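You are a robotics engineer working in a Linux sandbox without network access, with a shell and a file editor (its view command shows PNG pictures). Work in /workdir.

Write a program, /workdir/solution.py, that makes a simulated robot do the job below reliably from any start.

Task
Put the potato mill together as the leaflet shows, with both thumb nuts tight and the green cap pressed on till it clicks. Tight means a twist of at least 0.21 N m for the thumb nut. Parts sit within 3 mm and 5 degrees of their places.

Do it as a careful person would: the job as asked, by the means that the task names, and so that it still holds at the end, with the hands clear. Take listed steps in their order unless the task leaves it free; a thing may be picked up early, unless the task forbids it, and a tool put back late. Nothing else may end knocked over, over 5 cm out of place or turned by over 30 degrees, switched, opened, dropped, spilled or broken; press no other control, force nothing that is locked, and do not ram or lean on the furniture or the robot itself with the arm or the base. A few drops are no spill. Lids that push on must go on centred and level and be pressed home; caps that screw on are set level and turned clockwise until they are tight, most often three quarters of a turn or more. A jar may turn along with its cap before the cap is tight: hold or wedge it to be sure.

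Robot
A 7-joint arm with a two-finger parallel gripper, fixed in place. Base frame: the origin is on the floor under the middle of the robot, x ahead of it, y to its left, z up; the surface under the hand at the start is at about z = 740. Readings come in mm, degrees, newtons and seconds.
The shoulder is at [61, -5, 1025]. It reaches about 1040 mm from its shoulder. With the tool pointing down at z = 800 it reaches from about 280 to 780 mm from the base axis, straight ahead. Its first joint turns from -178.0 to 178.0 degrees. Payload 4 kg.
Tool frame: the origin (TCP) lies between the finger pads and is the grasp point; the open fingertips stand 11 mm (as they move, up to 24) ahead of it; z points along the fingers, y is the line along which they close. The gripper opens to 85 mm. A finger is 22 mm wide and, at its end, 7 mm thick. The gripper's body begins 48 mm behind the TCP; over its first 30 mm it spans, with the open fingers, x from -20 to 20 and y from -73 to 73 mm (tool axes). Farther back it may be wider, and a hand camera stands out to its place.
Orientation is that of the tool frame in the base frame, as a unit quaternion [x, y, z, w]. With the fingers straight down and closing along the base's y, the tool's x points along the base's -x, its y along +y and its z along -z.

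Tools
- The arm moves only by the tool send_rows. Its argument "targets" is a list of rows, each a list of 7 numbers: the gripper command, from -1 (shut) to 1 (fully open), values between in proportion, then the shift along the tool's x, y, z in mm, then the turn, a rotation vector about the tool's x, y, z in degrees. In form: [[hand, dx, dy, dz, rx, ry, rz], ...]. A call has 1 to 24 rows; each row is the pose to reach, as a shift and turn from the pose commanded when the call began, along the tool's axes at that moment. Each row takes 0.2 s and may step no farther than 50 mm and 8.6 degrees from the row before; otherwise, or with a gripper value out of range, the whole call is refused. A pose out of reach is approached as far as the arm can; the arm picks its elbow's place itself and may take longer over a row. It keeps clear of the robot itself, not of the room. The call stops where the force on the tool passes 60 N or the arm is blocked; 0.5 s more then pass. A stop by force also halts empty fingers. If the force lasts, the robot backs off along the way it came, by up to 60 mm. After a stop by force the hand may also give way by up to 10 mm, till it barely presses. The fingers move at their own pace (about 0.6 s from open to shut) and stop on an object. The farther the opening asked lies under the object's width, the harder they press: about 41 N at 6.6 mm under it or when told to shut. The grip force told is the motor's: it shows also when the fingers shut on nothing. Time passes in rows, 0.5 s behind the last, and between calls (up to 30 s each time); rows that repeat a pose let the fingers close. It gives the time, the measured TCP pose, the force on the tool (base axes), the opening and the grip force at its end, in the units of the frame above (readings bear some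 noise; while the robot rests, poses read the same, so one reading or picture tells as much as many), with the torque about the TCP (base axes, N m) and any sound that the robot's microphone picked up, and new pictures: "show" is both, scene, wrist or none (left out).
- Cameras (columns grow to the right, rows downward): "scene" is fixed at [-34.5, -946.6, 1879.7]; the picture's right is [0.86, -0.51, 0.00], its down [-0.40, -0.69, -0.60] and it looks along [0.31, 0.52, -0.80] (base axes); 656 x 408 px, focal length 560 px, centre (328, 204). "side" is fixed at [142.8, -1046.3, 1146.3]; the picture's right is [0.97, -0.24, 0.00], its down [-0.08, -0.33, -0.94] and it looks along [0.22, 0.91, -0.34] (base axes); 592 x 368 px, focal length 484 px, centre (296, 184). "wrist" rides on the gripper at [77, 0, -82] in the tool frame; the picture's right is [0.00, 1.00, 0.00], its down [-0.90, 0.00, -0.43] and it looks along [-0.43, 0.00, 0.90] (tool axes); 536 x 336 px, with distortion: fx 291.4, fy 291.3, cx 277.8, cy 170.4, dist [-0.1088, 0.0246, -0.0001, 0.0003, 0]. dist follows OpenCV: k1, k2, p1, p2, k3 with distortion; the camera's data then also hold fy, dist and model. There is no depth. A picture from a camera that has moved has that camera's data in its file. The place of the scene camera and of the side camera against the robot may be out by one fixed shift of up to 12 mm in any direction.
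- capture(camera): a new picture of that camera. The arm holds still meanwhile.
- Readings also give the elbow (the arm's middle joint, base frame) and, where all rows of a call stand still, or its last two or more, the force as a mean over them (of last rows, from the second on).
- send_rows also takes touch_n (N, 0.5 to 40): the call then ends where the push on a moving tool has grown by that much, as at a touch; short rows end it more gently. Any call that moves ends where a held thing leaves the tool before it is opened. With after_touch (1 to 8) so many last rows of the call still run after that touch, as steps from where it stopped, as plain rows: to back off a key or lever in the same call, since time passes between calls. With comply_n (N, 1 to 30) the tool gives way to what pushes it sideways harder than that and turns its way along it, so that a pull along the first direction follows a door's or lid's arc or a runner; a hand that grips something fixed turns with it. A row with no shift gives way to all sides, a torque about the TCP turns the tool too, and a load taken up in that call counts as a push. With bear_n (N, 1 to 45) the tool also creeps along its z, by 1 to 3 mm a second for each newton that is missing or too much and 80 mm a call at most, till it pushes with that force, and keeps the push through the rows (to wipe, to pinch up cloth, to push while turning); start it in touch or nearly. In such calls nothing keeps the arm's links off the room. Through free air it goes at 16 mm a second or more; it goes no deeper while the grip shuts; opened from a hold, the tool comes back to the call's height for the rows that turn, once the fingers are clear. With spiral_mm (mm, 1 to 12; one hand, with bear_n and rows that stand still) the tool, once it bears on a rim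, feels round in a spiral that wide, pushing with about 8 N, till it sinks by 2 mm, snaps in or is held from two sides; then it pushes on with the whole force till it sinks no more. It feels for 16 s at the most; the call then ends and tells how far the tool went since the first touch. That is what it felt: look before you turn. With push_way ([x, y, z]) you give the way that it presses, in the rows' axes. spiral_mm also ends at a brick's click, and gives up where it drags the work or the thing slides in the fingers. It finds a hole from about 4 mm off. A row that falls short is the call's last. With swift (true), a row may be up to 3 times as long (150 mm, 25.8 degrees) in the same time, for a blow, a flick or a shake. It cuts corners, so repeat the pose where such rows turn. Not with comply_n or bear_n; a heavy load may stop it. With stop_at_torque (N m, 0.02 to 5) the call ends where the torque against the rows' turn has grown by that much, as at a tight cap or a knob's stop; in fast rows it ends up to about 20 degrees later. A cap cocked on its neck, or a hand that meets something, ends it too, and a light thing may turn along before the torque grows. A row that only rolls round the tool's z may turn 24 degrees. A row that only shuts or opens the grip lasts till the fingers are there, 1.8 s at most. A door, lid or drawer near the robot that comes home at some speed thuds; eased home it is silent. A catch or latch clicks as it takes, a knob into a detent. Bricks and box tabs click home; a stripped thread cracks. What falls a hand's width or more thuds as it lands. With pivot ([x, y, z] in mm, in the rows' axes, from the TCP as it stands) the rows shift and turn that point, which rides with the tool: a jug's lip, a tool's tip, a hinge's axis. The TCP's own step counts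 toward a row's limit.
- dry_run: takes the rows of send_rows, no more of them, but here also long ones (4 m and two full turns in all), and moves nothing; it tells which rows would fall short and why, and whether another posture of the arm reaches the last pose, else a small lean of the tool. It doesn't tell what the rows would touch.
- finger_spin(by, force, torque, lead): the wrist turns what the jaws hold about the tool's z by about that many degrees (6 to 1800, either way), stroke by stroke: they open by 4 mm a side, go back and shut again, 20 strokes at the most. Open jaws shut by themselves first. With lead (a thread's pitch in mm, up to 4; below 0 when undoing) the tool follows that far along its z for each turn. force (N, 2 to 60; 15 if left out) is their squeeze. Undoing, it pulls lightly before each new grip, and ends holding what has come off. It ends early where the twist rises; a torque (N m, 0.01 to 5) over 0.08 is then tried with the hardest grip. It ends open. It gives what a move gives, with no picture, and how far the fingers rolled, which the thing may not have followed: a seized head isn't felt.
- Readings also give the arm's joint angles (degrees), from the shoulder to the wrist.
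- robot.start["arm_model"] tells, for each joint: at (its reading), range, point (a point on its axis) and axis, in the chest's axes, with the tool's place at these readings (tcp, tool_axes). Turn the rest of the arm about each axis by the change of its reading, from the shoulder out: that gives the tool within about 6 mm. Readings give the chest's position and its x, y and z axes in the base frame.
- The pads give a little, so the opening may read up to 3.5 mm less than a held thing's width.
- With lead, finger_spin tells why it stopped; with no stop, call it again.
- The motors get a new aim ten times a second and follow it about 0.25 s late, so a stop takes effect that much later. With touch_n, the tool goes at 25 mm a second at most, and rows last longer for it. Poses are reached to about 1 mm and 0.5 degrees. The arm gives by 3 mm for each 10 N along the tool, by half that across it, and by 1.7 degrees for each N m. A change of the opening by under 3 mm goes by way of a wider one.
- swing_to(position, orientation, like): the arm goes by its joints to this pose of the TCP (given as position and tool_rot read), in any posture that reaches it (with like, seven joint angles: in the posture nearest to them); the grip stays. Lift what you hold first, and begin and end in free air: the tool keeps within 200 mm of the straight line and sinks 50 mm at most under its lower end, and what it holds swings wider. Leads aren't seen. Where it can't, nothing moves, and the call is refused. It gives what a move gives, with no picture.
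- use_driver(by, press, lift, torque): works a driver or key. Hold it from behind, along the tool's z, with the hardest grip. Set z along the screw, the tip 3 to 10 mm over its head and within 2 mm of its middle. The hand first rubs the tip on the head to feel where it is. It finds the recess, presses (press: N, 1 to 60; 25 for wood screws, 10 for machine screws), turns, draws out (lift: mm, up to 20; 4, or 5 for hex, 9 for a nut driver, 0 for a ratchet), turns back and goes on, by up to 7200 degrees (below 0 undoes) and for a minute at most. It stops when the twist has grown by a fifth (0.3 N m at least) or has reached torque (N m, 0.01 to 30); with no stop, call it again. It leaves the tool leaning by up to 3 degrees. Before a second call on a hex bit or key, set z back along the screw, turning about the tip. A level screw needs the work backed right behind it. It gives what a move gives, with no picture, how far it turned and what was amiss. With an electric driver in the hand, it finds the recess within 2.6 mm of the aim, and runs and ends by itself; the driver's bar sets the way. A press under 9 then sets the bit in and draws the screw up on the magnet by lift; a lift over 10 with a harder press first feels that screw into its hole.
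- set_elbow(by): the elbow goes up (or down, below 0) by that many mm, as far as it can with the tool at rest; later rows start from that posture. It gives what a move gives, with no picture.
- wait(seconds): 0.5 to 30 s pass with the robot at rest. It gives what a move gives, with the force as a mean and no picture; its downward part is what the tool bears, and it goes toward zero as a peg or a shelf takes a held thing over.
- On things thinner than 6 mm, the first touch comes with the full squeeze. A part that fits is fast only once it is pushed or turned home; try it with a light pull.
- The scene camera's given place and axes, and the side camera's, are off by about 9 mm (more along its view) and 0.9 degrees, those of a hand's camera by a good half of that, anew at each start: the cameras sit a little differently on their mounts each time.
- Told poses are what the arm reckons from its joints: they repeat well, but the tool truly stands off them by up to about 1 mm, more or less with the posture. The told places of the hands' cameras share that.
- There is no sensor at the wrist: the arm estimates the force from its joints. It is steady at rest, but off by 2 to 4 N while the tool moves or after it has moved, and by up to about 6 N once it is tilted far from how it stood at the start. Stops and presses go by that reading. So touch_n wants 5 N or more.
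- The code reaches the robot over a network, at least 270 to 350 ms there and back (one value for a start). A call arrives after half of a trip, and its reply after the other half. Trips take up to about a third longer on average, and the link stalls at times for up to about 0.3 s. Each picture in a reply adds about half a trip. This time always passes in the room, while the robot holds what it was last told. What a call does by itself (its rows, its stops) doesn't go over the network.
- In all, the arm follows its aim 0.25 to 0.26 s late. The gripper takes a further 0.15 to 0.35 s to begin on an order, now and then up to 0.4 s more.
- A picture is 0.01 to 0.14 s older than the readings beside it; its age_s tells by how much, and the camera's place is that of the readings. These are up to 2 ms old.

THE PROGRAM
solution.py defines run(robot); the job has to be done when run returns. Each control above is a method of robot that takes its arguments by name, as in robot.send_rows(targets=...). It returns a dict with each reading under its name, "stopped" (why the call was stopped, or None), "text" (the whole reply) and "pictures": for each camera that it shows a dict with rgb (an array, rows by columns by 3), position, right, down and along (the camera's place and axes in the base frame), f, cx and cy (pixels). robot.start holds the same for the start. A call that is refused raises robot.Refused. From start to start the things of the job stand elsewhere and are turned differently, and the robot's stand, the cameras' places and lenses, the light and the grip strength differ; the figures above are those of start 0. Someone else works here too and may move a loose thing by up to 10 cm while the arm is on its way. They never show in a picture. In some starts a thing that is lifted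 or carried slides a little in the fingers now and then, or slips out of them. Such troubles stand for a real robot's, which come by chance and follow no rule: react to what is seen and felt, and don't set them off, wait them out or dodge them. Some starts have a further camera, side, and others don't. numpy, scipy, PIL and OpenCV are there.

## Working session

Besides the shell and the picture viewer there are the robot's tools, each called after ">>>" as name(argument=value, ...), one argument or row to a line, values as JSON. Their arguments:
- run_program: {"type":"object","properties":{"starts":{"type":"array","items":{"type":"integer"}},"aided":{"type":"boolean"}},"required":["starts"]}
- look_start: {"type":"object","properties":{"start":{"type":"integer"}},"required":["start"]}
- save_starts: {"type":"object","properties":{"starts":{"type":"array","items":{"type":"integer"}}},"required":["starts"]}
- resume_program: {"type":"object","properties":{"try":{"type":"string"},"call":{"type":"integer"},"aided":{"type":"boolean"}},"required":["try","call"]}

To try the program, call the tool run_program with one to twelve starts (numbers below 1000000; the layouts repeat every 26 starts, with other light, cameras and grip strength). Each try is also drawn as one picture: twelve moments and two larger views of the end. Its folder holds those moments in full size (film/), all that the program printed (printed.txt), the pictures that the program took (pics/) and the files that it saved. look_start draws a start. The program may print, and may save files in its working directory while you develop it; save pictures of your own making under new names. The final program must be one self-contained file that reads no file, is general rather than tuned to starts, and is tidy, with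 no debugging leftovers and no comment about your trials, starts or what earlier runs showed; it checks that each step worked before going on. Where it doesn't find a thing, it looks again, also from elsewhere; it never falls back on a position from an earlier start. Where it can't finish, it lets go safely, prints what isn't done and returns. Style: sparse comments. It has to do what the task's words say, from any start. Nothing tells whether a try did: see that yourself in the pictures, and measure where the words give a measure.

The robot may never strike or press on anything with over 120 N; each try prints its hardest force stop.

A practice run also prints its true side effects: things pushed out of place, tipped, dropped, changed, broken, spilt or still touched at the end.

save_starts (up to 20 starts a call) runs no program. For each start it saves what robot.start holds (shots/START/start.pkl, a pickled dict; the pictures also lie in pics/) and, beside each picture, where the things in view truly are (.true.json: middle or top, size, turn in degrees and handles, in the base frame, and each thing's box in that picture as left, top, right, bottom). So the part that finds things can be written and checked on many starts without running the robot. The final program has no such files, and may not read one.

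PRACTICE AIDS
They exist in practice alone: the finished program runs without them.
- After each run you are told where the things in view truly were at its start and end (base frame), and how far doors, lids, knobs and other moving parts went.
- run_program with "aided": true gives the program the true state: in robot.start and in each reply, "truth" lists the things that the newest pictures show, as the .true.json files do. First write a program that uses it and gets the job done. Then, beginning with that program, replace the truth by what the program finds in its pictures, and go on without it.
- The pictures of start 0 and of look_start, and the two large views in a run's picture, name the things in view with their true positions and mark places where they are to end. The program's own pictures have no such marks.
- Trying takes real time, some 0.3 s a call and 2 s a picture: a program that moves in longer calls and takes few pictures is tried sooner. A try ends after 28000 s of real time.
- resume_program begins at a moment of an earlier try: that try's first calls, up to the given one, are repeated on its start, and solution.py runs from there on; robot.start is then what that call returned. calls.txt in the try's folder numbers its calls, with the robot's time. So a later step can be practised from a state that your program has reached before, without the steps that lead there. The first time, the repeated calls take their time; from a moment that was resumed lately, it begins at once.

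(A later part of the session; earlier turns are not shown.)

```bash
cd /workdir && cat src/g_job.py
```

```text
# ---------------------------------------------------------------- knowing the table

# Kinds in the order in which they are looked for, the plainest first.
WAVES = [[BASE], [LEAFLET], [STAND], [BRIDGE], [SIEVE], [HOPPER], [BOWL], [CAP], [NUT, NUT, COLLAR], [CREAM, CREAM],
         [BLACK, BLACK], [CRANK], [SPINDLE]]

# Camera stops round a place: bearing from straight out, distance of the aim and of the eye, height, last joint.
OVERHEAD = [(0, 0, 0, 470, 0), (180, 80, 130, 470, 0), (90, 200, 80, 470, -90), (270, 200, 80, 470, 90)]
RING = [(45, 320, 190, 430, 0), (90, 320, 190, 430, -90), (135, 320, 190, 430, -90), (180, 150, 90, 430, -100),
        (225, 320, 190, 430, 0), (270, 320, 190, 430, 90), (315, 320, 190, 430, 90), (0, 100, 60, 430, 100)]
OUTER = [(300, 450, 240, 420, 0), (250, 450, 260, 420, 0), (200, 350, 230, 420, 90), (160, 350, 230, 420, -90),
         (110, 450, 260, 420, 0), (60, 450, 240, 420, 0)]
CLOSE = [(100, 0, 140, 350, -60), (180, 0, 100, 370, 0), (260, 0, 140, 350, 60)]


class Table:
    """Where the things are, and the looking that it takes to know."""

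    def __init__(self, arm):
        self.arm, self.things, self.outline = arm, [], None

    def one(self, kind):
        return next(t for t in self.things if t.kind is kind)

    def loose(self, kind):
        return [t for t in self.things if t.kind is kind and not t.placed]

    def missing(self, waves=WAVES):
        counts = collections.Counter(k for wave in waves for k in wave)
        return list((counts - collections.Counter(t.kind for t in self.things)).elements())

    def tour(self, place, stops):
        place = np.r_[place[:2], TABLE]
        for side, aim, eye, height, twist in stops:
            way, room = rz(bearing(place - SHOULDER) + side) @ X, Room(self.things)
            T = self.arm.viewpoint(place + aim * way, place + eye * way + height * Z, twist, room)
            if T is not None:
                self.arm.travel(T, room)
                yield self.arm.look()

    def identify(self, search, least, waves=WAVES):
        for wave in waves:
            if self.missing([wave]):
                n = len(self.things)  # DEV
                search.find(self.missing([wave]), self.things, least)
                for t in self.things[n:]: log('found', t.kind.name, np.array([f[:2] for f in search.found if f[2] is t][0]), error(self, t))  # DEV

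    def survey(self):
        """Finds the base, then everything round it, and calibrates the hand camera on what it sees."""
        arm, scene = self.arm, self.arm.robot.start["pictures"]["scene"]
        aim = scene["position"] + np.array(scene["along"]) * (TABLE - scene["position"][2]) / scene["along"][2]
        arm.move(shifted(arm.T, max(0, TABLE + 330 - arm.T[2, 3]) * Z))
        arm.set_fingers(0)
        for view in self.tour(aim, OVERHEAD):
            if not Search([view], aim, 420).find([BASE], self.things, 10):
                break
        else:
            raise Failed("the base was not found")
        base = self.one(BASE)
        views = [view, *self.tour(base.middle(), RING)]
        arm.mount = calibrate(views, [base], arm.mount, (12, 8, 5, 3, 2))
        self.identify(Search(views, base.middle(), 620), 10)
        level = [t for t in self.things if t.kind is not LEAFLET and t.T[2, 2] > .9995]
        arm.mount = calibrate(views, level, arm.mount, (3, 2, 1.5, 1.2))
        log('mount', arm.mount[:3, 3], turn_of(arm.mount[:3, :3]), [k.name for k in self.missing()]); np.save('mount.npy', arm.mount)  # DEV
        if self.missing():
            self.identify(Search(views + list(self.tour(base.middle(), OUTER)), base.middle(), 660), 5)
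        self.outline = np.vstack([t.cloud() for t in self.things if t.kind is not LEAFLET])

    def move_mill(self, T):
        """Takes T for the base's pose; what is mounted goes along."""
        change = T @ inv(self.one(BASE).T)
        for t in self.things:
            if t.placed or t.kind is BASE:
                t.T = change @ t.T

    def review(self, place, stops, reach):
        """Takes new pictures round a place and brings the things there up to date. Returns their Search."""
        self.arm.set_fingers(0)
        search, base = Search(list(self.tour(place, stops)), place, reach), self.one(BASE)
        rest = [t for t in self.things if t is not base and not t.placed]
        before = base.T
        if not search.holds(base, self.things) and not search.find([BASE], rest, 5):
            base.T = min((rest[-1].T @ S for S in HALVES), key=lambda T: norm((T - before)[:3, :3]))
        now, base.T = base.T, before
        self.move_mill(now)
        log('base now', (now - before)[:3, 3], error(self, base))  # DEV
        self.things = [t for t in self.things if t.placed or not t.kind.grips or search.holds(t, self.things)]
        return search

    def seek(self, kind, search=None):
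        """Looks for a lost part in the pictures at hand, then in new ones of the whole table."""
        for stops in (None, RING, OUTER + RING[::2]):
            if stops:
                search = self.review(self.one(BASE).middle(), stops, 660)
            if search:
                self.identify(search, 7, WAVES[3:])
            if kind not in self.missing():
                return

    def refit(self, thing, views, leeway, reaches=(6, 4, 2.5, 1.5, 1.2), T=None, frame=np.eye(3)):
        """A thing's pose as the views show it, and how many of its edge points show and match."""
        others = thing.neighbours(self.things)
        T = fit(thing.shape, thing.T if T is None else T, views, leeway, reaches, others, frame)
        return T, sum(v.support(thing.shape, T, others) for v in views)


# ---------------------------------------------------------------- the job

class Step:
    """A part's seat on the base. It goes on over `mate`, may be let go up to `slide` above the seat,
    and stays `proud` of it until it is driven home."""

    def __init__(self, kind, x, z, mate=BASE, slide=0, proud=0):
        self.kind, self.seat, self.mate, self.slide, self.proud = kind, pose([x, 0, z]), mate, slide, proud
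        self.thing, self.done = None, False


def leaflet_steps():
    return [Step(BLACK, POST, 18, slide=48), Step(BLACK, -POST, 18, slide=48), Step(BOWL, 0, 18), Step(HOPPER, 0, 78),
            Step(SIEVE, 0, 82), Step(SPINDLE, 0, 85, SIEVE), Step(CREAM, POST, 86), Step(CREAM, -POST, 86),
            Step(COLLAR, 0, 113.3, SPINDLE), Step(BRIDGE, 0, 138), Step(NUT, POST, 150, proud=6.7),
            Step(NUT, -POST, 150, proud=6.7), Step(CRANK, 0, 154.5, SPINDLE), Step(CAP, 0, 168.5, SPINDLE, proud=3)]


TIGHT, RUN_DOWN = .4, 2200


class Job(Table):
    def __init__(self, robot):
        super().__init__(Arm(robot))
        self.steps, self.plan, self.held = leaflet_steps(), None, None

    def goals(self, step):
        seat = self.one(BASE).T @ step.seat
        if step.mate is not BASE:
            mate = self.one(step.mate).T
            seat[:2, 3] = apply(mate, (seat[2, 3] - mate[2, 3]) * Z)[:2]
            if step.kind is CRANK:
                seat[:3, :3] = rz(bearing(mate[:3, 0]))
        return [seat @ S for S in (HALVES if step.kind is CRANK else step.kind.turns)]

    def entry(self, step):
        """How far over its seat a part first meets what it goes on."""
        if step.kind in (BOWL, SIEVE):
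            return 8
        mate = self.one(SPINDLE if step.kind is BRIDGE else step.mate)
        return mate.T[2, 3] + mate.kind.height - self.one(BASE).T[2, 3] - step.seat[2, 3]

    def hover(self, step):
        """How far over its seat a part is held for a look."""
        return max(self.entry(step), BASE.height - 30 * (step.mate is SIEVE) - step.seat[2, 3]) + 22

    def route(self, step, thing, room, shunned, spots, depth):
        """The cost of getting a part to its seat with up to `depth` stops on the table, and the moves for it."""
        plan = plan_transfer(thing, self.goals(step), self.hover(step), room, step.slide, shunned)
        best = (plan.cost + 25 * (thing.kind in (SPINDLE, CRANK) and not thing.upright()), [plan]) if plan else (np.inf, [])
        for spot in spots if depth and best[0] > 22 else ():
            for first in plan_setting_down(thing, spot, room, shunned):
                if first.cost + 8 < best[0]:
                    cost, rest = self.route(step, Thing(step.kind, first.goal), room, shunned, [spot], depth - 1)
                    best = min(best, (first.cost + cost + 8, [first] + rest), key=lambda b: b[0])
            if best[0] < 45:
                break
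        return best

    def choose(self, step, shunned):
        """The moves that bring the handiest part of a step's kind to its seat; none if there is no way."""
        rooms = {t: Room(self.things, t) for t in self.loose(step.kind)}
        for depth in range(4):
            routes = [self.route(step, t, room, shunned, depth and room.free_spots(step.kind, self.outline), depth)
                      for t, room in rooms.items()]
            cost, moves = min(routes, key=lambda b: b[0])
            if cost < (np.inf if depth else 22):
                return moves
        return []

    def plan_aside(self, thing, planned=()):
        """The best move that takes a part to a free spot, clear also of the planned things."""
        spots = Room([*self.things, *planned], thing).free_spots(thing.kind, self.outline)
        plans = [p for spot in spots for p in plan_setting_down(thing, spot, Room(self.things, thing))]
        return min(plans, key=lambda p: p.cost, default=None)

    def plan_clearing(self, step):
        """A move that takes a part away before the growing mill walls it in, if one is needed."""
        base, index = self.one(BASE), self.steps.index(step)
        mill = [Thing(s.kind, base.T @ s.seat) for s in self.steps[:index]]
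        later = [t for t in self.things if t.kind in [s.kind for s in self.steps[index:]] or not t.kind.grips]
        for thing in self.loose(step.kind):
            if norm((thing.middle() - base.middle())[:2]) < 250 and thing.upright():
                cost = hemmed(thing, later + mill)
                plan = cost > 24 and self.plan_aside(thing, mill)
                if plan and plan.cost < cost - 10:
                    return plan

    def plan_freeing(self, kind, shunned):
        """A move that takes away a neighbour, if all parts of a kind are hemmed in and that helps."""
        cost, thing = min(((hemmed(t, self.things, shunned), t) for t in self.loose(kind)), key=lambda c: c[0])
        others = [t for t in self.things if t.kind.grips and not t.placed and t is not thing]
        for other in sorted(others, key=lambda t: norm(t.cloud() - thing.middle(), axis=1).min())[:3 * (cost > 32)]:
            if hemmed(thing, [t for t in self.things if t is not other]) < min(cost - 15, 45):
                plan = self.plan_aside(other)
                if plan and plan.cost < cost - 15:
                    return plan

    def pick(self):
        arm, thing, grip = self.arm, self.plan.thing, self.plan.grip
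        thing.T = self.plan.start
        arm.set_fingers(grip.open)
        arm.travel(backed(thing.T @ grip.T, APPROACH), Room(self.things))
        seen, counts = self.refit(thing, [arm.look()], thing.leeway(4))
        moved = norm(apply(seen, grip.at) - apply(thing.T, grip.at))
        log('pick', thing.kind.name, 'lean', grip.lean, 'cost', self.plan.cost, 'support', share(counts), 'moved', moved, error(self, Thing(thing.kind, seen)))  # DEV
        if share(counts) < .45 or moved > 7:
            raise Failed("it is not where it was")
        thing.T, T = seen, seen @ grip.T
        if arm.move(backed(T, 28), 16) or arm.move(T, 4, touch_n=9) and norm((arm.T - T)[:3, 3]) > 2:
            arm.move(backed(T, APPROACH), 16)
            raise Failed("the fingers met something")
        arm.set_fingers(0)
        log('width', arm.width, grip.width)  # DEV
        if arm.width < 1.5 or not -5 < arm.width - grip.width < 4:
            self.let_go()
            raise Failed("the grip missed it")
        self.held = inv(arm.T) @ thing.T
        self.held[1, 3] -= apply(self.held, grip.at)[1]
        arm.loaded, arm.gripped = True, arm.width
        arm.move(shifted(arm.T, 35 * Z), 9)

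    def let_go(self):
        self.arm.set_fingers(self.plan.grip.open)
        self.arm.move(backed(self.arm.T, 20), 8)
        self.arm.move(backed(self.arm.T, APPROACH - 20), 16)

    def check_grip(self, view):
        """Finds where the part sits in the fingers now; returns the share of its edges that show there."""
        thing, tool = self.plan.thing, self.arm.T
        thing.T, across = tool @ self.held, tool[:3, 1]
        ahead = unit(np.cross(Z, across))
        down, sag = np.cross(ahead, across), 1 if thing.kind in (BOWL, HOPPER) else .3
        frame, leeway = np.c_[ahead, across, down], [.3 * sag + .15, .7, .4, sag, .25, sag]
        fits = [self.refit(thing, [view], leeway, frame=frame)]
        if share(fits[0][1]) < .85:
            pivot = pose(apply(thing.T, self.plan.grip.at))
            swung = [pivot @ pose(6 * down, turn(a * across)) @ inv(pivot) @ thing.T for a in range(-24, 25, 3)]
            ranked = scan(thing.shape, swung, [(view, blurred(edge_field(view), 2))], np.array([down, .15 * ahead]), 10, 1)
            starts = [shifted(thing.T, d * down) for d in range(2, 15, 2)] + [r[1] for r in ranked[:2]]
            starts += [shifted(T, -6 * down) for T in swung[4:13] if thing.kind is SPINDLE]
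            fits += [self.refit(thing, [view], leeway, (3, 2, 1.2), start, frame) for start in starts]
        doubt = .004 if thing.kind is SPINDLE else .02
        T, counts = max(fits, key=lambda f: share(f[1]) + .08 * (f is fits[0])
                        - doubt * abs(turn_of(f[0][:3, :3] @ thing.T[:3, :3].T) @ across))
        log('in hand', share(fits[0][1]), share(counts), 'shift', (inv(tool) @ T - self.held)[:3, 3], 'turn', turn_of((inv(tool) @ T @ inv(self.held))[:3, :3]), error(self, Thing(thing.kind, T)))  # DEV
        if share(counts) > .3:
            thing.T, self.held = T, inv(tool) @ T
        return share(counts)

    def carry(self, T):
        thing = self.plan.thing
        self.arm.travel(T, Room(self.things, thing), Thing(thing.kind, self.held))

    def lay(self, goal):
        """Sets the held part down on the table."""
        arm = self.arm
        self.carry(shifted(goal @ inv(self.held), 35 * Z))
        self.check_grip(arm.look())
        T = goal @ inv(self.held)
        if not arm.move(shifted(T, 8 * Z), 5, touch_n=10):
            arm.move(shifted(T, -Z), 1.5, touch_n=8)
        self.plan.thing.T = goal
        self.let_go()

    def aim(self, step, goal, views):
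        """Takes a picture of the held part over its place; returns the goal, made exact."""
        views.append(self.arm.look())
        if self.check_grip(views[-1]) <= .3:
            raise Failed("it does not show in the fingers")
        mate, thing = self.one(step.mate), self.plan.thing
        views[-1].blockers.append((thing.shape, thing.T))
        leeway = {BASE: [2, 2, .7, .15, .15, 1], SIEVE: [1, 1, 0, 0, 0, 0], SPINDLE: [1, 1, 0, .7, .7, 4]}[step.mate]
        T, counts = self.refit(mate, views, leeway)
        log('mate', counts, (T - mate.T)[:3, 3], turn_of(T[:3, :3] @ mate.T[:3, :3].T), error(self, Thing(mate.kind, T)))  # DEV
        if counts[0] > 60 and share(counts) < .45:
            raise Failed("its place is not where it was")
        if counts[0] > 25 and step.mate is BASE:
            self.move_mill(T)
        elif counts[0] > 25:
            mate.T = T
        goal = min(self.goals(step), key=lambda G: norm(G - goal))
        release = shifted(goal @ inv(self.held), self.plan.release * Z)
        if posture(release) is None or Room(self.things, thing).gap(release, self.arm.width) < -1:
            raise Failed("it has slid too far in the fingers")
        return goal

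    def lower(self, T, rise, end):
        """Feels the part on from `rise` over the tool pose T; returns how far it stays above `end`."""
        self.arm.move(shifted(T, (rise + 4) * Z), 4)
        stages = [(max(rise - 7, end), 1.6, 10), (end + 6, 5, 18), (end, 2, 12)]
        for height, step, touch in stages:
            if self.arm.T[2, 3] - T[2, 3] > height + 1 and self.arm.move(shifted(T, height * Z), step, touch_n=touch):
                break
        return self.arm.T[2, 3] - T[2, 3] - end

    def put(self, step):
        arm, goal, views = self.arm, self.plan.goal, []
        rise, hover = self.entry(step), self.hover(step)
        over = shifted(goal @ inv(self.held), hover * Z)
        ahead = unit(over[:3, 0] * [1, 1, 0])
        asides = [-22 * ahead] if step.kind.shape.radius < 40 else [30 * over[:3, 1]] * (step.kind is CRANK)
        self.carry(next((P for P in (shifted(over, d) for d in asides) if posture(P) is not None), over))
        goal = self.aim(step, goal, views)
        if rise + 30 < hover or step.kind is CRANK:
            arm.move(shifted(goal @ inv(self.held), hover * Z), 12)
        for nudge in (0, 0, 1.3, -1.3):
            arm.move(shifted(goal @ inv(self.held), (rise + 12) * Z), 12)
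            goal = self.aim(step, goal, views)
            tried = nudged(goal, np.r_[nudge * ahead, 0, 0, 2 * nudge * (step.kind is CRANK)])
            left = self.lower(tried @ inv(self.held), rise, max(self.plan.release, step.proud))
            log('down left', left, 'rise', rise, (arm.T - tried @ inv(self.held))[:2, 3], arm.reply['force'])  # DEV
            if left < np.clip((rise - step.proud) / 2.5, 2.7, 6):
                break
            arm.move(shifted(arm.T, (goal[2, 3] + rise + 12 - (arm.T @ self.held)[2, 3]) * Z), 6)
        else:
            arm.move(shifted(arm.T, (hover - rise - 12) * Z), 12)
            raise Failed("it does not go on")
        if step.kind is CAP:
            self.press(30)
        self.let_go()
        thing = self.plan.thing
        thing.T = shifted(goal, step.proud * (step.kind is NUT) * Z)
        if not self.shows_seated(thing):
            raise Failed("it does not show in its place")
        thing.placed, step.thing = True, thing

    def shows_seated(self, thing):
        T, counts = self.refit(thing, [self.arm.look()], [1, 1, 0, 0, 0, 2 * (thing.kind.turns is not ROUND)], (3, 2, 1.2))
        log('placed', share(counts), (T - thing.T)[:3, 3], error(self, Thing(thing.kind, T)))  # DEV
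        if share(counts) < .42 or norm((T - thing.T)[:3, 3]) > 2.5:
            return False
        if thing.kind in (SIEVE, SPINDLE):
            thing.T = T
        return True

    def recover(self, step):
        """After trouble: puts back what is held, and finds out where the part and the mill are now.

        `step` is given if the part was on its way to its seat, where it may have ended up after all.
        """
        arm, thing = self.arm, self.plan.thing
        spot = thing.middle() if self.held is None else arm.T[:3, 3]
        if arm.loaded:
            try:
                self.lay(self.plan.start)
                self.review(spot, CLOSE, 260)
                return
            except Failed:
                if arm.loaded:
                    raise
                spot = arm.T[:3, 3]
        if step and self.held is not None and norm((arm.T @ self.held - self.plan.goal)[:2, 3]) < 15:
            arm.set_fingers(self.plan.grip.open)
            arm.move(shifted(arm.T, (self.hover(step) - (arm.T @ self.held - self.plan.goal)[2, 3]) * Z), 8)
        self.things = [t for t in self.things if t is not thing]
        search = self.review(spot, CLOSE, 260)
        if step and self.held is not None:
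            goal = min(self.goals(step), key=lambda G: norm(G - self.plan.goal))
            thing.T = seat = shifted(goal, step.proud * (step.kind is NUT) * Z)
            views = [v for v in search.views if v.inside(v.pixels(thing.middle()))]
            if views:
                thing.T = self.refit(thing, views, [1, 1, 1, 0, 0, 3 * (step.kind.turns is not ROUND)], (2.5, 1.5, 1.2))[0]
                log('seated?', (thing.T - seat)[:3, 3], share(search.judge(thing, views, self.things)))  # DEV
                if share(search.judge(thing, views, self.things)) > .6 and norm((thing.T - seat)[:3, 3]) < 3:
                    thing.placed, step.thing = True, thing
                    self.things.append(thing)
                    return
        self.seek(thing.kind, search)

    def mount(self, step):
        shunned = []
        for _ in range(12):
            if not self.loose(step.kind):
                self.seek(step.kind)
            if not self.loose(step.kind):
                raise Failed("it was not found")
            freeing = self.plan_freeing(step.kind, shunned)
            moves = [freeing] if freeing else self.choose(step, shunned)
            if not moves:
                raise Failed("no grip was found for it")
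            log('plan', [(m.thing.kind.name, round(m.grip.lean), round(m.cost)) for m in moves], moves[0].release)  # DEV
            self.attempt(moves[0], shunned, step if len(moves) == 1 and not freeing else None)
            if step.thing:
                return
        raise Failed("it would not go into its place")

    def attempt(self, plan, shunned, step=None):
        """Carries out a move, to the step's seat if one is given and else to the table."""
        self.plan, self.held = plan, None
        try:
            self.pick()
            if step:
                self.put(step)
            else:
                self.lay(plan.goal)
        except Failed as why:
            print(f"{plan.thing.kind.name}: {why}")
            log('TROUBLE', why)  # DEV
            if self.held is None or self.arm.loaded:
                shunned.append(plan.start @ plan.grip.T)
            self.recover(step)

    def clear_site(self):
        for step in self.steps[2:]:
            for _ in range(3):
                plan = self.plan_clearing(step)
                if plan is None:
                    break
                log('clearing', step.kind.name, plan.cost, plan.goal[:3, 3])  # DEV
                self.attempt(plan, [])

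    def press(self, force):
        self.arm.send([self.arm.T] * 8, bear_n=force, push_way=(-self.arm.T[2, :3]).tolist())

    def click(self, cap):
        """Presses the cap with the shut fingertips unless it has clicked already."""
        arm = self.arm
        for force in (32, 44):
            if "snap" in arm.heard or "click" in arm.heard:
                return
            tips = [cap.T @ S @ Grip(CAP.height * Z, 0, 0, lean).T for S in ROUND for lean in LEANS[:3]]
            T = min(tips, key=lambda T: strain(T) + 10 * (1 + T[2, 2]) ** .5)
            arm.set_fingers(0)
            arm.travel(shifted(T, 25 * Z), Room(self.things))
            arm.move(shifted(T, -6 * Z), 3, touch_n=8)
            self.press(force)
            arm.move(shifted(T, 40 * Z), 10)
        if not ("snap" in arm.heard or "click" in arm.heard):
            raise Failed("it did not click")

    def wind(self, grip, path, degrees):
        """Runs a nut down by strokes along the path, in a soft grip that slips once it is home."""
        arm = self.arm
        for _ in range(int(degrees / norm(turn_of(path[0][:3, :3].T @ path[-1][:3, :3]))) + 1):
            stopped = arm.send(path + path[::-1], path[0], [grip.width - 3] * len(path) + [grip.open] * len(path))
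            if stopped:
                arm.set_fingers(grip.open)
                arm.send(path[min(range(len(path)), key=lambda i: norm((path[i] - arm.T)[:3, :3]))::-1])

    def wrench(self, nut, grip, start):
        """Turns a nut on slowly in the hardest grip; returns whether it took the twist that makes it tight."""
        arm, centre = self.arm, nut.T[:3, 3]
        arm.set_fingers(0)
        path = [nut.T @ pose(R=rz(-a)) @ inv(nut.T) @ start for a in np.arange(1, 21) * 1.2]
        stopped, twist = arm.send(path, start, stop_at_torque=TIGHT), arm.twist(centre)
        log('wrench', stopped, twist, arm.reply['gripper_force'], turn_of(arm.T[:3, :3] @ start[:3, :3].T)[2])  # DEV
        arm.set_fingers(grip.open)
        twist -= arm.twist(centre)
        log('held twist', twist)  # DEV
        arm.move(start)
        return "torque" in (stopped or "") or twist > .75 * TIGHT

    def tighten(self, step):
        arm, nut = self.arm, step.thing
        nut.T = self.goals(step)[0]
        grip, path = plan_stroke(nut, Room(self.things, nut))
        log('stroke', grip.lean, len(path), posture(path[0]), posture(path[-1]))  # DEV
        for attempt in range(4):
            arm.set_fingers(grip.open)
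            arm.travel(backed(path[0], 45), Room(self.things))
            if arm.move(shifted(path[0], 5 * Z), 5, touch_n=10):
                raise Failed("the fingers met something")
            arm.move(path[0], 2, touch_n=10)
            for degrees in (300 if attempt else RUN_DOWN, 300, 600):
                self.wind(grip, path, degrees)
                tight = self.wrench(nut, grip, path[0]) and self.wrench(nut, grip, path[0])
                if tight:
                    break
            arm.move(backed(arm.T, APPROACH), 12)
            if self.shows_seated(nut) and tight:
                return
        raise Failed("it is not tight on the bridge")

    def perform(self, step):
        log('=====', step.kind.name, self.arm.robot.n, dump(self))  # DEV
        self.arm.heard = ""
        self.mount(step)
        if step.kind is NUT:
            self.tighten(step)
        if step.kind is CAP:
            self.click(step.thing)
        step.done = True

    def withdraw(self):
        """Sets down what is still held, and takes the hand up and away."""
        arm = self.arm
        if arm.loaded:
            try:
                self.lay(self.plan.start)
            except Failed:
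                if arm.loaded:
                    arm.move(shifted(arm.T, (TABLE - arm.T[2, 3]) * Z), 5, touch_n=8)
                    self.let_go()
        elif arm.width > arm.asked + 1:
            arm.set_fingers(arm.width + 10)
        arm.move(shifted(arm.T, max(0, TABLE + 310 - arm.T[2, 3]) * Z), 20)


def run(robot):
    job = Job(robot)
    try:
        job.survey()
        job.clear_site()
        for step in job.steps:
            job.perform(step)
        print("The mill is put together: both nuts are tight and the cap has clicked.")
    except (Failed, robot.Refused) as why:
        left = [step.kind.name for step in job.steps if not step.done]
        print(f"Stopped at the {left[0]}: {why}. Not done: {', '.join(left)}.")
    try:
        job.withdraw()
    except Failed as why:
        print(f"The hand could not be taken clear: {why}")
```

```bash
cd /workdir && cat src/a_geom.py src/b_parts.py
```

```text
"""Assembles the potato mill. Lengths are in mm, angles in degrees, poses are 4x4 matrices."""
import collections
import copy
import itertools

import cv2
import numpy as np
from scipy import ndimage
from scipy.spatial import ConvexHull
from scipy.spatial.transform import Rotation

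X, Y, Z = np.eye(3)
norm = np.linalg.norm


class Failed(Exception):
    pass


# ---------------------------------------------------------------- geometry

def unit(v):
    v = np.asarray(v, float)
    return v / (norm(v, axis=-1, keepdims=True) + 1e-12)


def turn(vec):
    return cv2.Rodrigues(np.radians(np.asarray(vec, float)))[0]


def turn_of(R):
    return Rotation.from_matrix(R).as_rotvec(degrees=True)


def rx(a):
    return turn([a, 0, 0])


def ry(a):
    return turn([0, a, 0])


def rz(a):
    return turn([0, 0, a])


def pose(p=(0, 0, 0), R=None):
    T = np.eye(4)
    T[:3, 3] = p
    if R is not None:
        T[:3, :3] = R
    return T


def inv(T):
    return pose(-T[:3, :3].T @ T[:3, 3], T[:3, :3].T)


def apply(T, P):
    return np.asarray(P, float) @ T[:3, :3].T + T[:3, 3]


def shifted(T, d):
    return pose(d) @ T


def nudged(T, x):
    """T shifted by x[:3] and turned about its own origin by x[3:], in the outer axes."""
    return pose(T[:3, 3] + x[:3], turn(x[3:]) @ T[:3, :3])


def bearing(v):
    return np.degrees(np.arctan2(v[1], v[0]))


def angle(a, b):
    return np.degrees(np.arccos(np.clip(unit(a) @ unit(b), -1, 1)))


def wrap(a, period=360):
    return (a + period / 2) % period - period / 2


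def align(a, b):
    """The smallest turn that takes direction a to b."""
    axis = np.cross(a, b)
    return turn(unit(axis if norm(axis) > 1e-9 else np.cross(a, [.6, .8, 0])) * angle(a, b))


def spread(length, step, most=400):
    n = int(np.clip(length / step, 1, most))
    return (np.arange(n) + .5) / n


class Lathe:
    """A profile of (radius, height) points, turned about an upright axis."""

    def __init__(self, profile, x=0, y=0):
        p = np.array(profile, float)
        self.a, self.b, self.at = p[:-1], p[1:], x * X + y * Y
        way = unit(self.b - self.a)
        sharp = (way * np.roll(way, 1, 0)).sum(1) < .9
        self.rings = [r for r in np.vstack([self.a[sharp], p[-1:][:int(any(p[0] != p[-1]))]]) if r[0] > 0]
        rise = np.where(self.b[:, 1] == self.a[:, 1], .005, self.b[:, 1] - self.a[:, 1])
        self.rise, self.slope = rise, (self.b[:, 0] - self.a[:, 0]) / rise

    def blocks(self, P, D, far):
        P = P - self.at
        r, k = self.a[:, 0] + self.slope * (P[:, 2:] - self.a[:, 1]), self.slope * D[:, 2:]
        a = (D[:, :2] ** 2).sum(1)[:, None] - k * k + 1e-12
        b = (P[:, :2] * D[:, :2]).sum(1)[:, None] - r * k
        disc = b * b - a * ((P[:, :2] ** 2).sum(1)[:, None] - r * r)
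        t = (-b + np.sqrt(abs(disc)) * np.array([1, -1])[:, None, None]) / a
        s = (P[:, 2:] + t * D[:, 2:] - self.a[:, 1]) / self.rise
        return ((disc > 0) & (t > .4) & (t < far[:, None]) & (s >= 0) & (s <= 1)).any((0, 2))

    def edges(self, eye, step):
        P, T = [], []
        for r, z in self.rings:
            t = 2 * np.pi * spread(2 * np.pi * r, step, 70)
            P.append(np.c_[r * np.cos(t), r * np.sin(t), z + 0 * t])
            T.append(np.c_[-np.sin(t), np.cos(t), 0 * t])
        e = eye - self.at
        for a, b, k in zip(self.a, self.b, self.slope):
            c = (a[0] + k * (e[2] - a[1])) / (norm(e[:2]) + 1e-9)
            if abs(c) < .99 and norm(b - a) > step:
                s = a + (b - a) * spread(norm(b - a), step, 30)[:, None]
                for t in np.arctan2(e[1], e[0]) + np.arccos(c) * np.array([1, -1]):
                    M = np.array([[np.cos(t), np.sin(t), 0], Z])
                    P.append(s @ M)
                    T.append(np.tile(unit(b - a) @ M, (len(s), 1)))
        return np.vstack(P) + self.at, np.vstack(T)

    def skin(self, step):
        out = []
        for a, b in zip(self.a, self.b):
            for r, z in np.linspace(a, b, int(norm(b - a) / step) + 2):
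                t = 2 * np.pi * spread(2 * np.pi * r, min(step, r + .1))
                out.append(np.c_[r * np.cos(t), r * np.sin(t), z + 0 * t])
        return np.vstack(out) + self.at

    def covers(self, P):
        r = norm((P - self.at)[:, :2], axis=1)
        z = np.r_[self.a[:, 1], self.b[:, 1]]
        return (r < self.a[:, 0].max() - .2) & (P[:, 2] > z.min() - .1) & (P[:, 2] < z.max() + .1)


class Box:
    def __init__(self, centre, size, R=None, rounding=0):
        self.T, self.half, self.rounding = pose(centre, R), np.array(size) / 2, rounding

    def local(self, P):
        return (P - self.T[:3, 3]) @ self.T[:3, :3]

    def blocks(self, P, D, far):
        P, D = self.local(P), D @ self.T[:3, :3] + 1e-12
        half = self.half - .45 * self.rounding
        t0, t1 = (-half - P) / D, (half - P) / D
        return np.minimum(np.maximum(t0, t1).min(1), far) > np.maximum(np.minimum(t0, t1).max(1), 0) + .2

    def edges(self, eye, step):
        P, T = [], []
        for i, u, v in itertools.product(range(3), (-1, 1), (-1, 1)):
            s = 2 * spread(2 * self.half[i], step, 40) - 1
            edge = np.roll(np.c_[s, u + 0 * s, v + 0 * s], i, 1) * (self.half - self.rounding)
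            if self.rounding:
                out = unit(np.cross(np.eye(3)[i], self.local(eye) - edge))
                facing = np.sign(out * np.roll([0, u, v], i)).sum(1, keepdims=True)
                edge += self.rounding * out * np.trunc(facing / 2)
            P.append(edge)
            T.append(np.tile(self.T[:3, i], (len(s), 1)))
        return apply(self.T, np.vstack(P)), np.vstack(T)

    def skin(self, step):
        axes = [np.linspace(-h, h, int(2 * h / step) + 2) for h in self.half]
        P = np.stack(np.meshgrid(*axes), -1).reshape(-1, 3)
        return apply(self.T, P[(abs(P) > self.half - 1e-6).any(1)])

    def covers(self, P):
        return (abs(self.local(P)) < self.half + .1).all(1)

    def gap(self, P):
        d = abs(self.local(P)) - self.half
        return norm(np.maximum(d, 0), axis=1) + np.minimum(d.max(1), 0)


class Shape:
    def __init__(self, *solids):
        self.solids = solids
        self.cloud = np.vstack([s.skin(5) for s in solids])
        self.middle = (self.cloud.min(0) + self.cloud.max(0)) / 2
        self.radius = norm(self.cloud - self.middle, axis=1).max()

    def hides(self, P, eye):
        return np.any([s.blocks(P, unit(eye - P), norm(eye - P, axis=1)) for s in self.solids], 0)

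    def edges(self, eye, step):
        """Points and tangents of the edges and outlines that show from eye."""
        found = []
        for s in self.solids:
            P, T = s.edges(eye, step)
            keep = ~np.any([o.covers(P) & (o is not s) for o in self.solids], 0)
            found.append(np.c_[P, T][keep])
        found = np.vstack(found)
        found = found[~self.hides(found[:, :3], eye)]
        return found[:, :3], found[:, 3:]


def tube(outer, bore, height, bevel=1., x=0, z=0):
    top = z + height
    inside = [(bore, top - bevel), (bore, z + bevel)] if bevel else []
    return Lathe([(bore + bevel, z), (outer, z), (outer, top), (bore + bevel, top), *inside, (bore + bevel, z)], x)


def rod(radius, low, high, x=0, y=0):
    return Lathe([(0, low), (radius, low), (radius, high), (0, high)], x, y)


# ---------------------------------------------------------------- the hand

DOWN = np.diag([-1., 1, -1])
CAMERA = pose([76.8, 0, -81.6], np.array([[0, 1, 0], [-.9026, 0, -.4303], [-.4303, 0, .9026]]).T)


def fingertip(width):
    return np.sqrt(57.15 ** 2 - (width / 2 - 5.2) ** 2) - 32.9


def hand_spans(width):
    """Lowest and highest corner of the boxes that hold the hand's +y half, fingers first."""
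    y, z = width / 2, fingertip(width)
    return np.array([[(-11, y, z - 38), (11, y + 7.5, z)],
                     [(-7, y, z - 38), (7, y + 9, z - 14)],
                     [(-13, y, z - 50), (13, y + 15, z - 39)],
                     [(-21, y, z - 66), (21, y + 34, z - 47)],
                     [(-22, 0, -100), (22, 74, -47)],
                     [(-40, 0, -150), (40, 45, -73)],
                     [(-64, 0, -117), (103, 20, -73)],
                     [(28, 0, -167), (82, 48, -133)],
                     [(-50, 0, -350), (50, 50, -140)]], float)


def fingers(width):
    """What the hand camera sees of them."""
    pieces = [((3.7, -20.5), (23, 8, 35), 0), ((9, -27), (16, 9, 38), 0), ((8, -57), (30, 16, 38), 0),
              ((30, -66), (28, 50, 20), -40)]
    return Shape(*[Box([0, k * (width / 2 + y), fingertip(width) + z], size, rx(k * slant))
                   for (y, z), size, slant in pieces for k in (1, -1)])


# ---------------------------------------------------------------- the parts

TABLE = 740.
POST = 94.
ROUND = [pose(R=rz(a)) for a in range(0, 360, 15)]
HALVES = [pose(), pose(R=rz(180))]
LEANS = (0, 12, -12, 24, -24, 36, -36, 48, -48)


class Grip:
    """The tool's pose on a part, with the fingertips `depth` beyond the point `at`."""

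    def __init__(self, at, width, depth, lean=0, roll=0, yaw=0, cost=0., spare=14):
        R = rx(roll) @ ry(lean) @ DOWN
        self.T = pose(R=rz(yaw)) @ pose(at - R[:, 2] * (fingertip(width) - depth), R)
        self.at, self.width, self.open = rz(yaw) @ at, width, width + spare
        self.lean, self.cost = lean, cost + abs(wrap(lean, 180)) / 12

    def narrowed(self):
        """The same for tight places, with the fingers opened less and not as deep."""
        grip = copy.copy(self)
        grip.T, grip.open, grip.cost = self.T @ pose(-1.5 * Z), self.open - 7, self.cost + 7
        return grip


def grips_at(at, width, depth, yaws=(0,), leans=LEANS, **more):
    """Grips at several leans, each with the fingers' lowest corner `depth` under `at`."""
    return [Grip(np.array(at, float), width, (depth - 11 * abs(np.sin(a))) / np.cos(a), np.degrees(a), yaw=yaw, **more)
            for a in np.radians(leans) for yaw in yaws]


def tipping_grips(height, width, yaws=(0,), leans=(45, -45)):
    """Slanted grips that clear the table whether the part stands or lies."""
    return [Grip(height * Z, width, -.5, lean, yaw=yaw, cost=2) for lean in leans for yaw in yaws]


def side_grips(height, width, depth, yaws=(0,), leans=LEANS[:5], cost=0):
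    """Grips from above on a part that lies on its side."""
    return [Grip(height * Z, width, depth - abs(off) / 5.5, side + off, yaw=yaw, cost=cost + abs(off) / 12 - 5)
            for side in (90, -90) for off in leans for yaw in yaws]


def sleeve_grips(length, width):
    height = length - min(10, .3 * length)
    return (grips_at(height * Z, width, 13) + tipping_grips(height, width) + side_grips(length / 2, width, 7)
            + side_grips(length - 8, width, 7, leans=LEANS[:7], cost=9))


def knob_grips(height, width, depth, top):
    """For a squat part, which may also lie on its side or its head; the slanted ones just clear the table each way."""
    grips = grips_at(height * Z, width, depth) + side_grips(height, width, 7) + [Grip(height * Z, width, 2.5, 180)]
    for lean in (36, 45, 54, 126, 135, 144):
        sin, cos = np.sin(np.radians(lean)), abs(np.cos(np.radians(lean)))
        reach = (width / 2 - 1.8 - 11 * cos) / sin
        up = 1.8 + 11 * sin + reach * cos
        grips += [Grip((up if lean < 90 else top - up) * Z, width, reach, k * lean, cost=2) for k in (1, -1)]
    return grips


def rim_grips(radius, height, slant, yaws=(0,)):
    return [g for k in (1, -1) for g in grips_at([0, k * radius, height], 3, 11, yaws, LEANS[:7], roll=-k * slant,
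                                                 spare=17)]


# Colour tests on the logs of brightness (l), red over green (a) and green over blue (b), all 0 for the table.
TINTS = {
    "red": lambda l, a, b: (a > .25) & (b < .45 * a),
    "green": lambda l, a, b: a < -.12,
    "brass": lambda l, a, b: (b > .18) & (a < .55 * b) | (l > .2) & (a < .01) & (b > .05),
    "cream": lambda l, a, b: (b > .08) & (b < .42) & (a < .68 * b) & (l > -1.4),
    "wood": lambda l, a, b: (a > .14) & (b > .8 * a) & (b < 1.9 * a),
    "black": lambda l, a, b: (l < -.65) & (a < .2 - .08 * l) & (b < .15 - .08 * l) | (l < -2) & (a < .75),
    "grey": lambda l, a, b: (abs(a) < .15) & (abs(b) < .09) & (l > -1.6),
    "paper": lambda l, a, b: (b > .025) & (b < .12) & (l > -.6),
}


class Kind:
    """`turns` are the poses that leave a part looking the same, `rests` the tilts (about x) at which it can lie."""

    def __init__(self, name, tint, shape, turns=(pose(),), grips=(), rests=(), flips=False, roll=0):
        self.name, self.tint, self.shape, self.turns, self.roll = name, tint, shape, turns, roll
        self.grips = [*grips, *(g.narrowed() for g in grips)]
        self.height, self.rests = shape.cloud[:, 2].max(), (0, *rests)
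        self.flips = [pose(), pose(self.height * Z, rx(180))][:1 + flips]

    def lying(self, spot, tilt, yaw):
        """The pose with the part's middle over a spot on a surface."""
        R = rz(yaw) @ rx(tilt) @ rz(self.roll * (tilt != 0))
        return pose(spot - R @ self.shape.middle * [1, 1, 0] - (self.shape.cloud @ R[2]).min() * Z, R)

    def yaws(self, tilt, step):
        if tilt % 180 == 0 and self.turns is ROUND:
            return [0]
        same = len(self.flips) > 1 or tilt % 180 == 0 and self.turns is HALVES
        return np.arange(0, 180 if same else 360, step)


FINE = range(0, 180, 10)
BASE = Kind("base", "red", Shape(
    Box(11 * Z, [234.5, 139.5, 14], rounding=3.7), tube(50, 46.3, 6.3, 0, z=18), rod(2, 0, 4),
    *[Lathe([(4, 18), (4, 160), (3, 162), (0, 162)], x) for x in (POST, -POST)]), HALVES)
BLACK = Kind("black sleeve", "black", Shape(tube(10, 4.4, 60)), ROUND, sleeve_grips(60, 20), [90], True)
CREAM = Kind("cream sleeve", "cream", Shape(tube(10, 4.4, 52)), ROUND, sleeve_grips(52, 20), [90], True)
COLLAR = Kind("brass collar", "brass", Shape(tube(11.25, 6.2, 24)), ROUND, sleeve_grips(24, 22.4), [90], True)
BOWL = Kind("bowl", "grey", Shape(
    Lathe([(0, 0), (41, 0), (57, 28.6), (60, 52), (57.5, 52), (54.3, 29.4), (38.8, 3.3), (0, 3.3)])),
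    ROUND, rim_grips(57.8, 45, 7.3), [180])
HOPPER = Kind("hopper", "grey", Shape(
    Lathe([(39.5, 0), (50, 0), (50, 10), (69, 52), (65.5, 52), (47.8, 10), (47.8, 4), (39.5, 4), (39.5, 0)]),
    *[s for k in (1, -1) for s in (tube(13, 4.7, 8, 1.2, k * POST), Box([k * 68, 0, 4], [36, 20, 8]))]),
    HALVES, rim_grips(64, 45, 24, range(-60, 61, 15)))
SIEVE = Kind("sieve disc", "grey", Shape(tube(46, 4.4, 3, 0), tube(11, 4.4, 16, 1.6, z=3)), ROUND,
             grips_at(13 * Z, 22, 8))
SPINDLE = Kind("spindle", "grey", Shape(
    Lathe([(0, 0), (3, 0), (4, 2), (4, 16.3), (0, 16.3)]), rod(11.9, 16.3, 28.2), rod(5.9, 28.2, 69.5),
    Box(76.4 * Z, [7.8, 7.8, 13.8]), Lathe([(0, 83.3), (3, 83.3), (3, 93.5), (2.1, 95), (0, 95)]),
    *[Box([k * 27.5, 0, 13.3], [28.2, 29.4, 2.3], rx(k * 42.4)) for k in (1, -1)]),
    HALVES, grips_at(55 * Z, 12, 13, FINE) + tipping_grips(41, 12, FINE[7:12], (45, -45, 51, -51))
    + side_grips(43, 12, 6, FINE[7:12]) + side_grips(57, 12, 4, FINE[7:12]), [97.8], roll=-2)
BRIDGE = Kind("bridge", "red", Shape(
    tube(17, 6.6, 12, 1.8),
    *[s for k in (1, -1) for s in (tube(14, 4.5, 12, 1.8, k * POST), Box([k * 48, 0, 6], [72, 17, 12]))]),
    HALVES, grips_at([42, 0, 6], 17, 4) + grips_at([-42, 0, 6], 17, 4, cost=2)
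    + grips_at(6 * Z, 34, 4, (30, -30, 45, -45), cost=4), flips=True)
NUT = Kind("thumb nut", "brass", Shape(tube(8.5, 4.3, 4.4, 0), tube(14.6, 4.3, 10.6, z=4.4)), ROUND,
           knob_grips(10, 29, 7, 15), [180, 90])
CRANK = Kind("crank", "grey", Shape(
    Box(7 * Z, [21.5, 21.5, 14]), Box(5 * Z, [104, 12, 10]), rod(10.7, 0, 17, -52),
    Lathe([(0, 0), (8.8, 0), (8.8, 14), (6.3, 26), (10.9, 39.5), (6, 50), (0, 50)], 52)),
    grips=grips_at(7 * Z, 21.5, 5) + grips_at(7 * Z, 21.5, 5, (180,), cost=1.5)
    + [g for a in range(0, 360, 15) for g in grips_at(rz(-a) @ [-52, 0, 9], 21.4, 7, (a,), LEANS[1::2], cost=9)]
    + [Grip(rz(-a) @ [52, 0, 39.5], 21.8, 0, lean, yaw=a, cost=22) for a in (90, -90) for lean in (38, -38, 52, -52)]
    + [g for roll in (90, -90) for g in grips_at(7 * Z, 14, 7, (0, 180), LEANS[:5], roll=roll, cost=2)],
    rests=[90, -90])
CAP = Kind("cap", "green", Shape(Lathe([(0, 12), (3.2, 12), (3.2, 0), (9.85, 0), (9.85, 15), (8.5, 17), (4, 18), (0, 18)])),
           ROUND, knob_grips(9, 20, 6.5, 18), [180, 90])
STAND = Kind("parts stand", "wood", Shape(
    Box(5 * Z, [200, 125, 10]), Lathe([(9.5, 10), (9.5, 23), (4.4, 23), (4.4, 10)], -44.5, -27),
    *[rod(3.4, 10, 32, x, 37.5) for x in (-75, -25, 25, 75)]))
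LEAFLET = Kind("leaflet", "paper", Shape(
    Box([0, -19, 132.7], [420, 3, 301], rx(-29)), Box([0, -27.3, 121.4], [408, .1, 264.5], rx(-29)),
    Box([152.7, -73.5, 38.8], [93, .1, 55.5], rx(-29)), Box([0, 45, 65], [4, 100, 130])))


# The height of the surfaces on which other things can lie.
DECKS = {STAND: 10, BRIDGE: 12, BASE: 18, BOWL: 3.3, SIEVE: 3}


class Thing:
    def __init__(self, kind, T):
        self.kind, self.shape, self.T, self.placed = kind, kind.shape, T, False

    def cloud(self):
        return apply(self.T, self.shape.cloud)

    def middle(self):
        return apply(self.T, self.shape.middle)

    def neighbours(self, things):
        return [(t.shape, t.T) for t in things
                if t is not self and norm(t.middle() - self.middle()) < t.shape.radius + self.shape.radius + 90]

    def upright(self):
        return max((self.T @ F)[2, 2] for F in self.kind.flips) > .9

    def leeway(self, mm):
        """How far each shift and turn may be off for a thing at rest."""
        return [mm, mm, 0, 0, 0, 0 if self.kind.turns is ROUND and abs(self.T[2, 2]) > .99 else mm]
```

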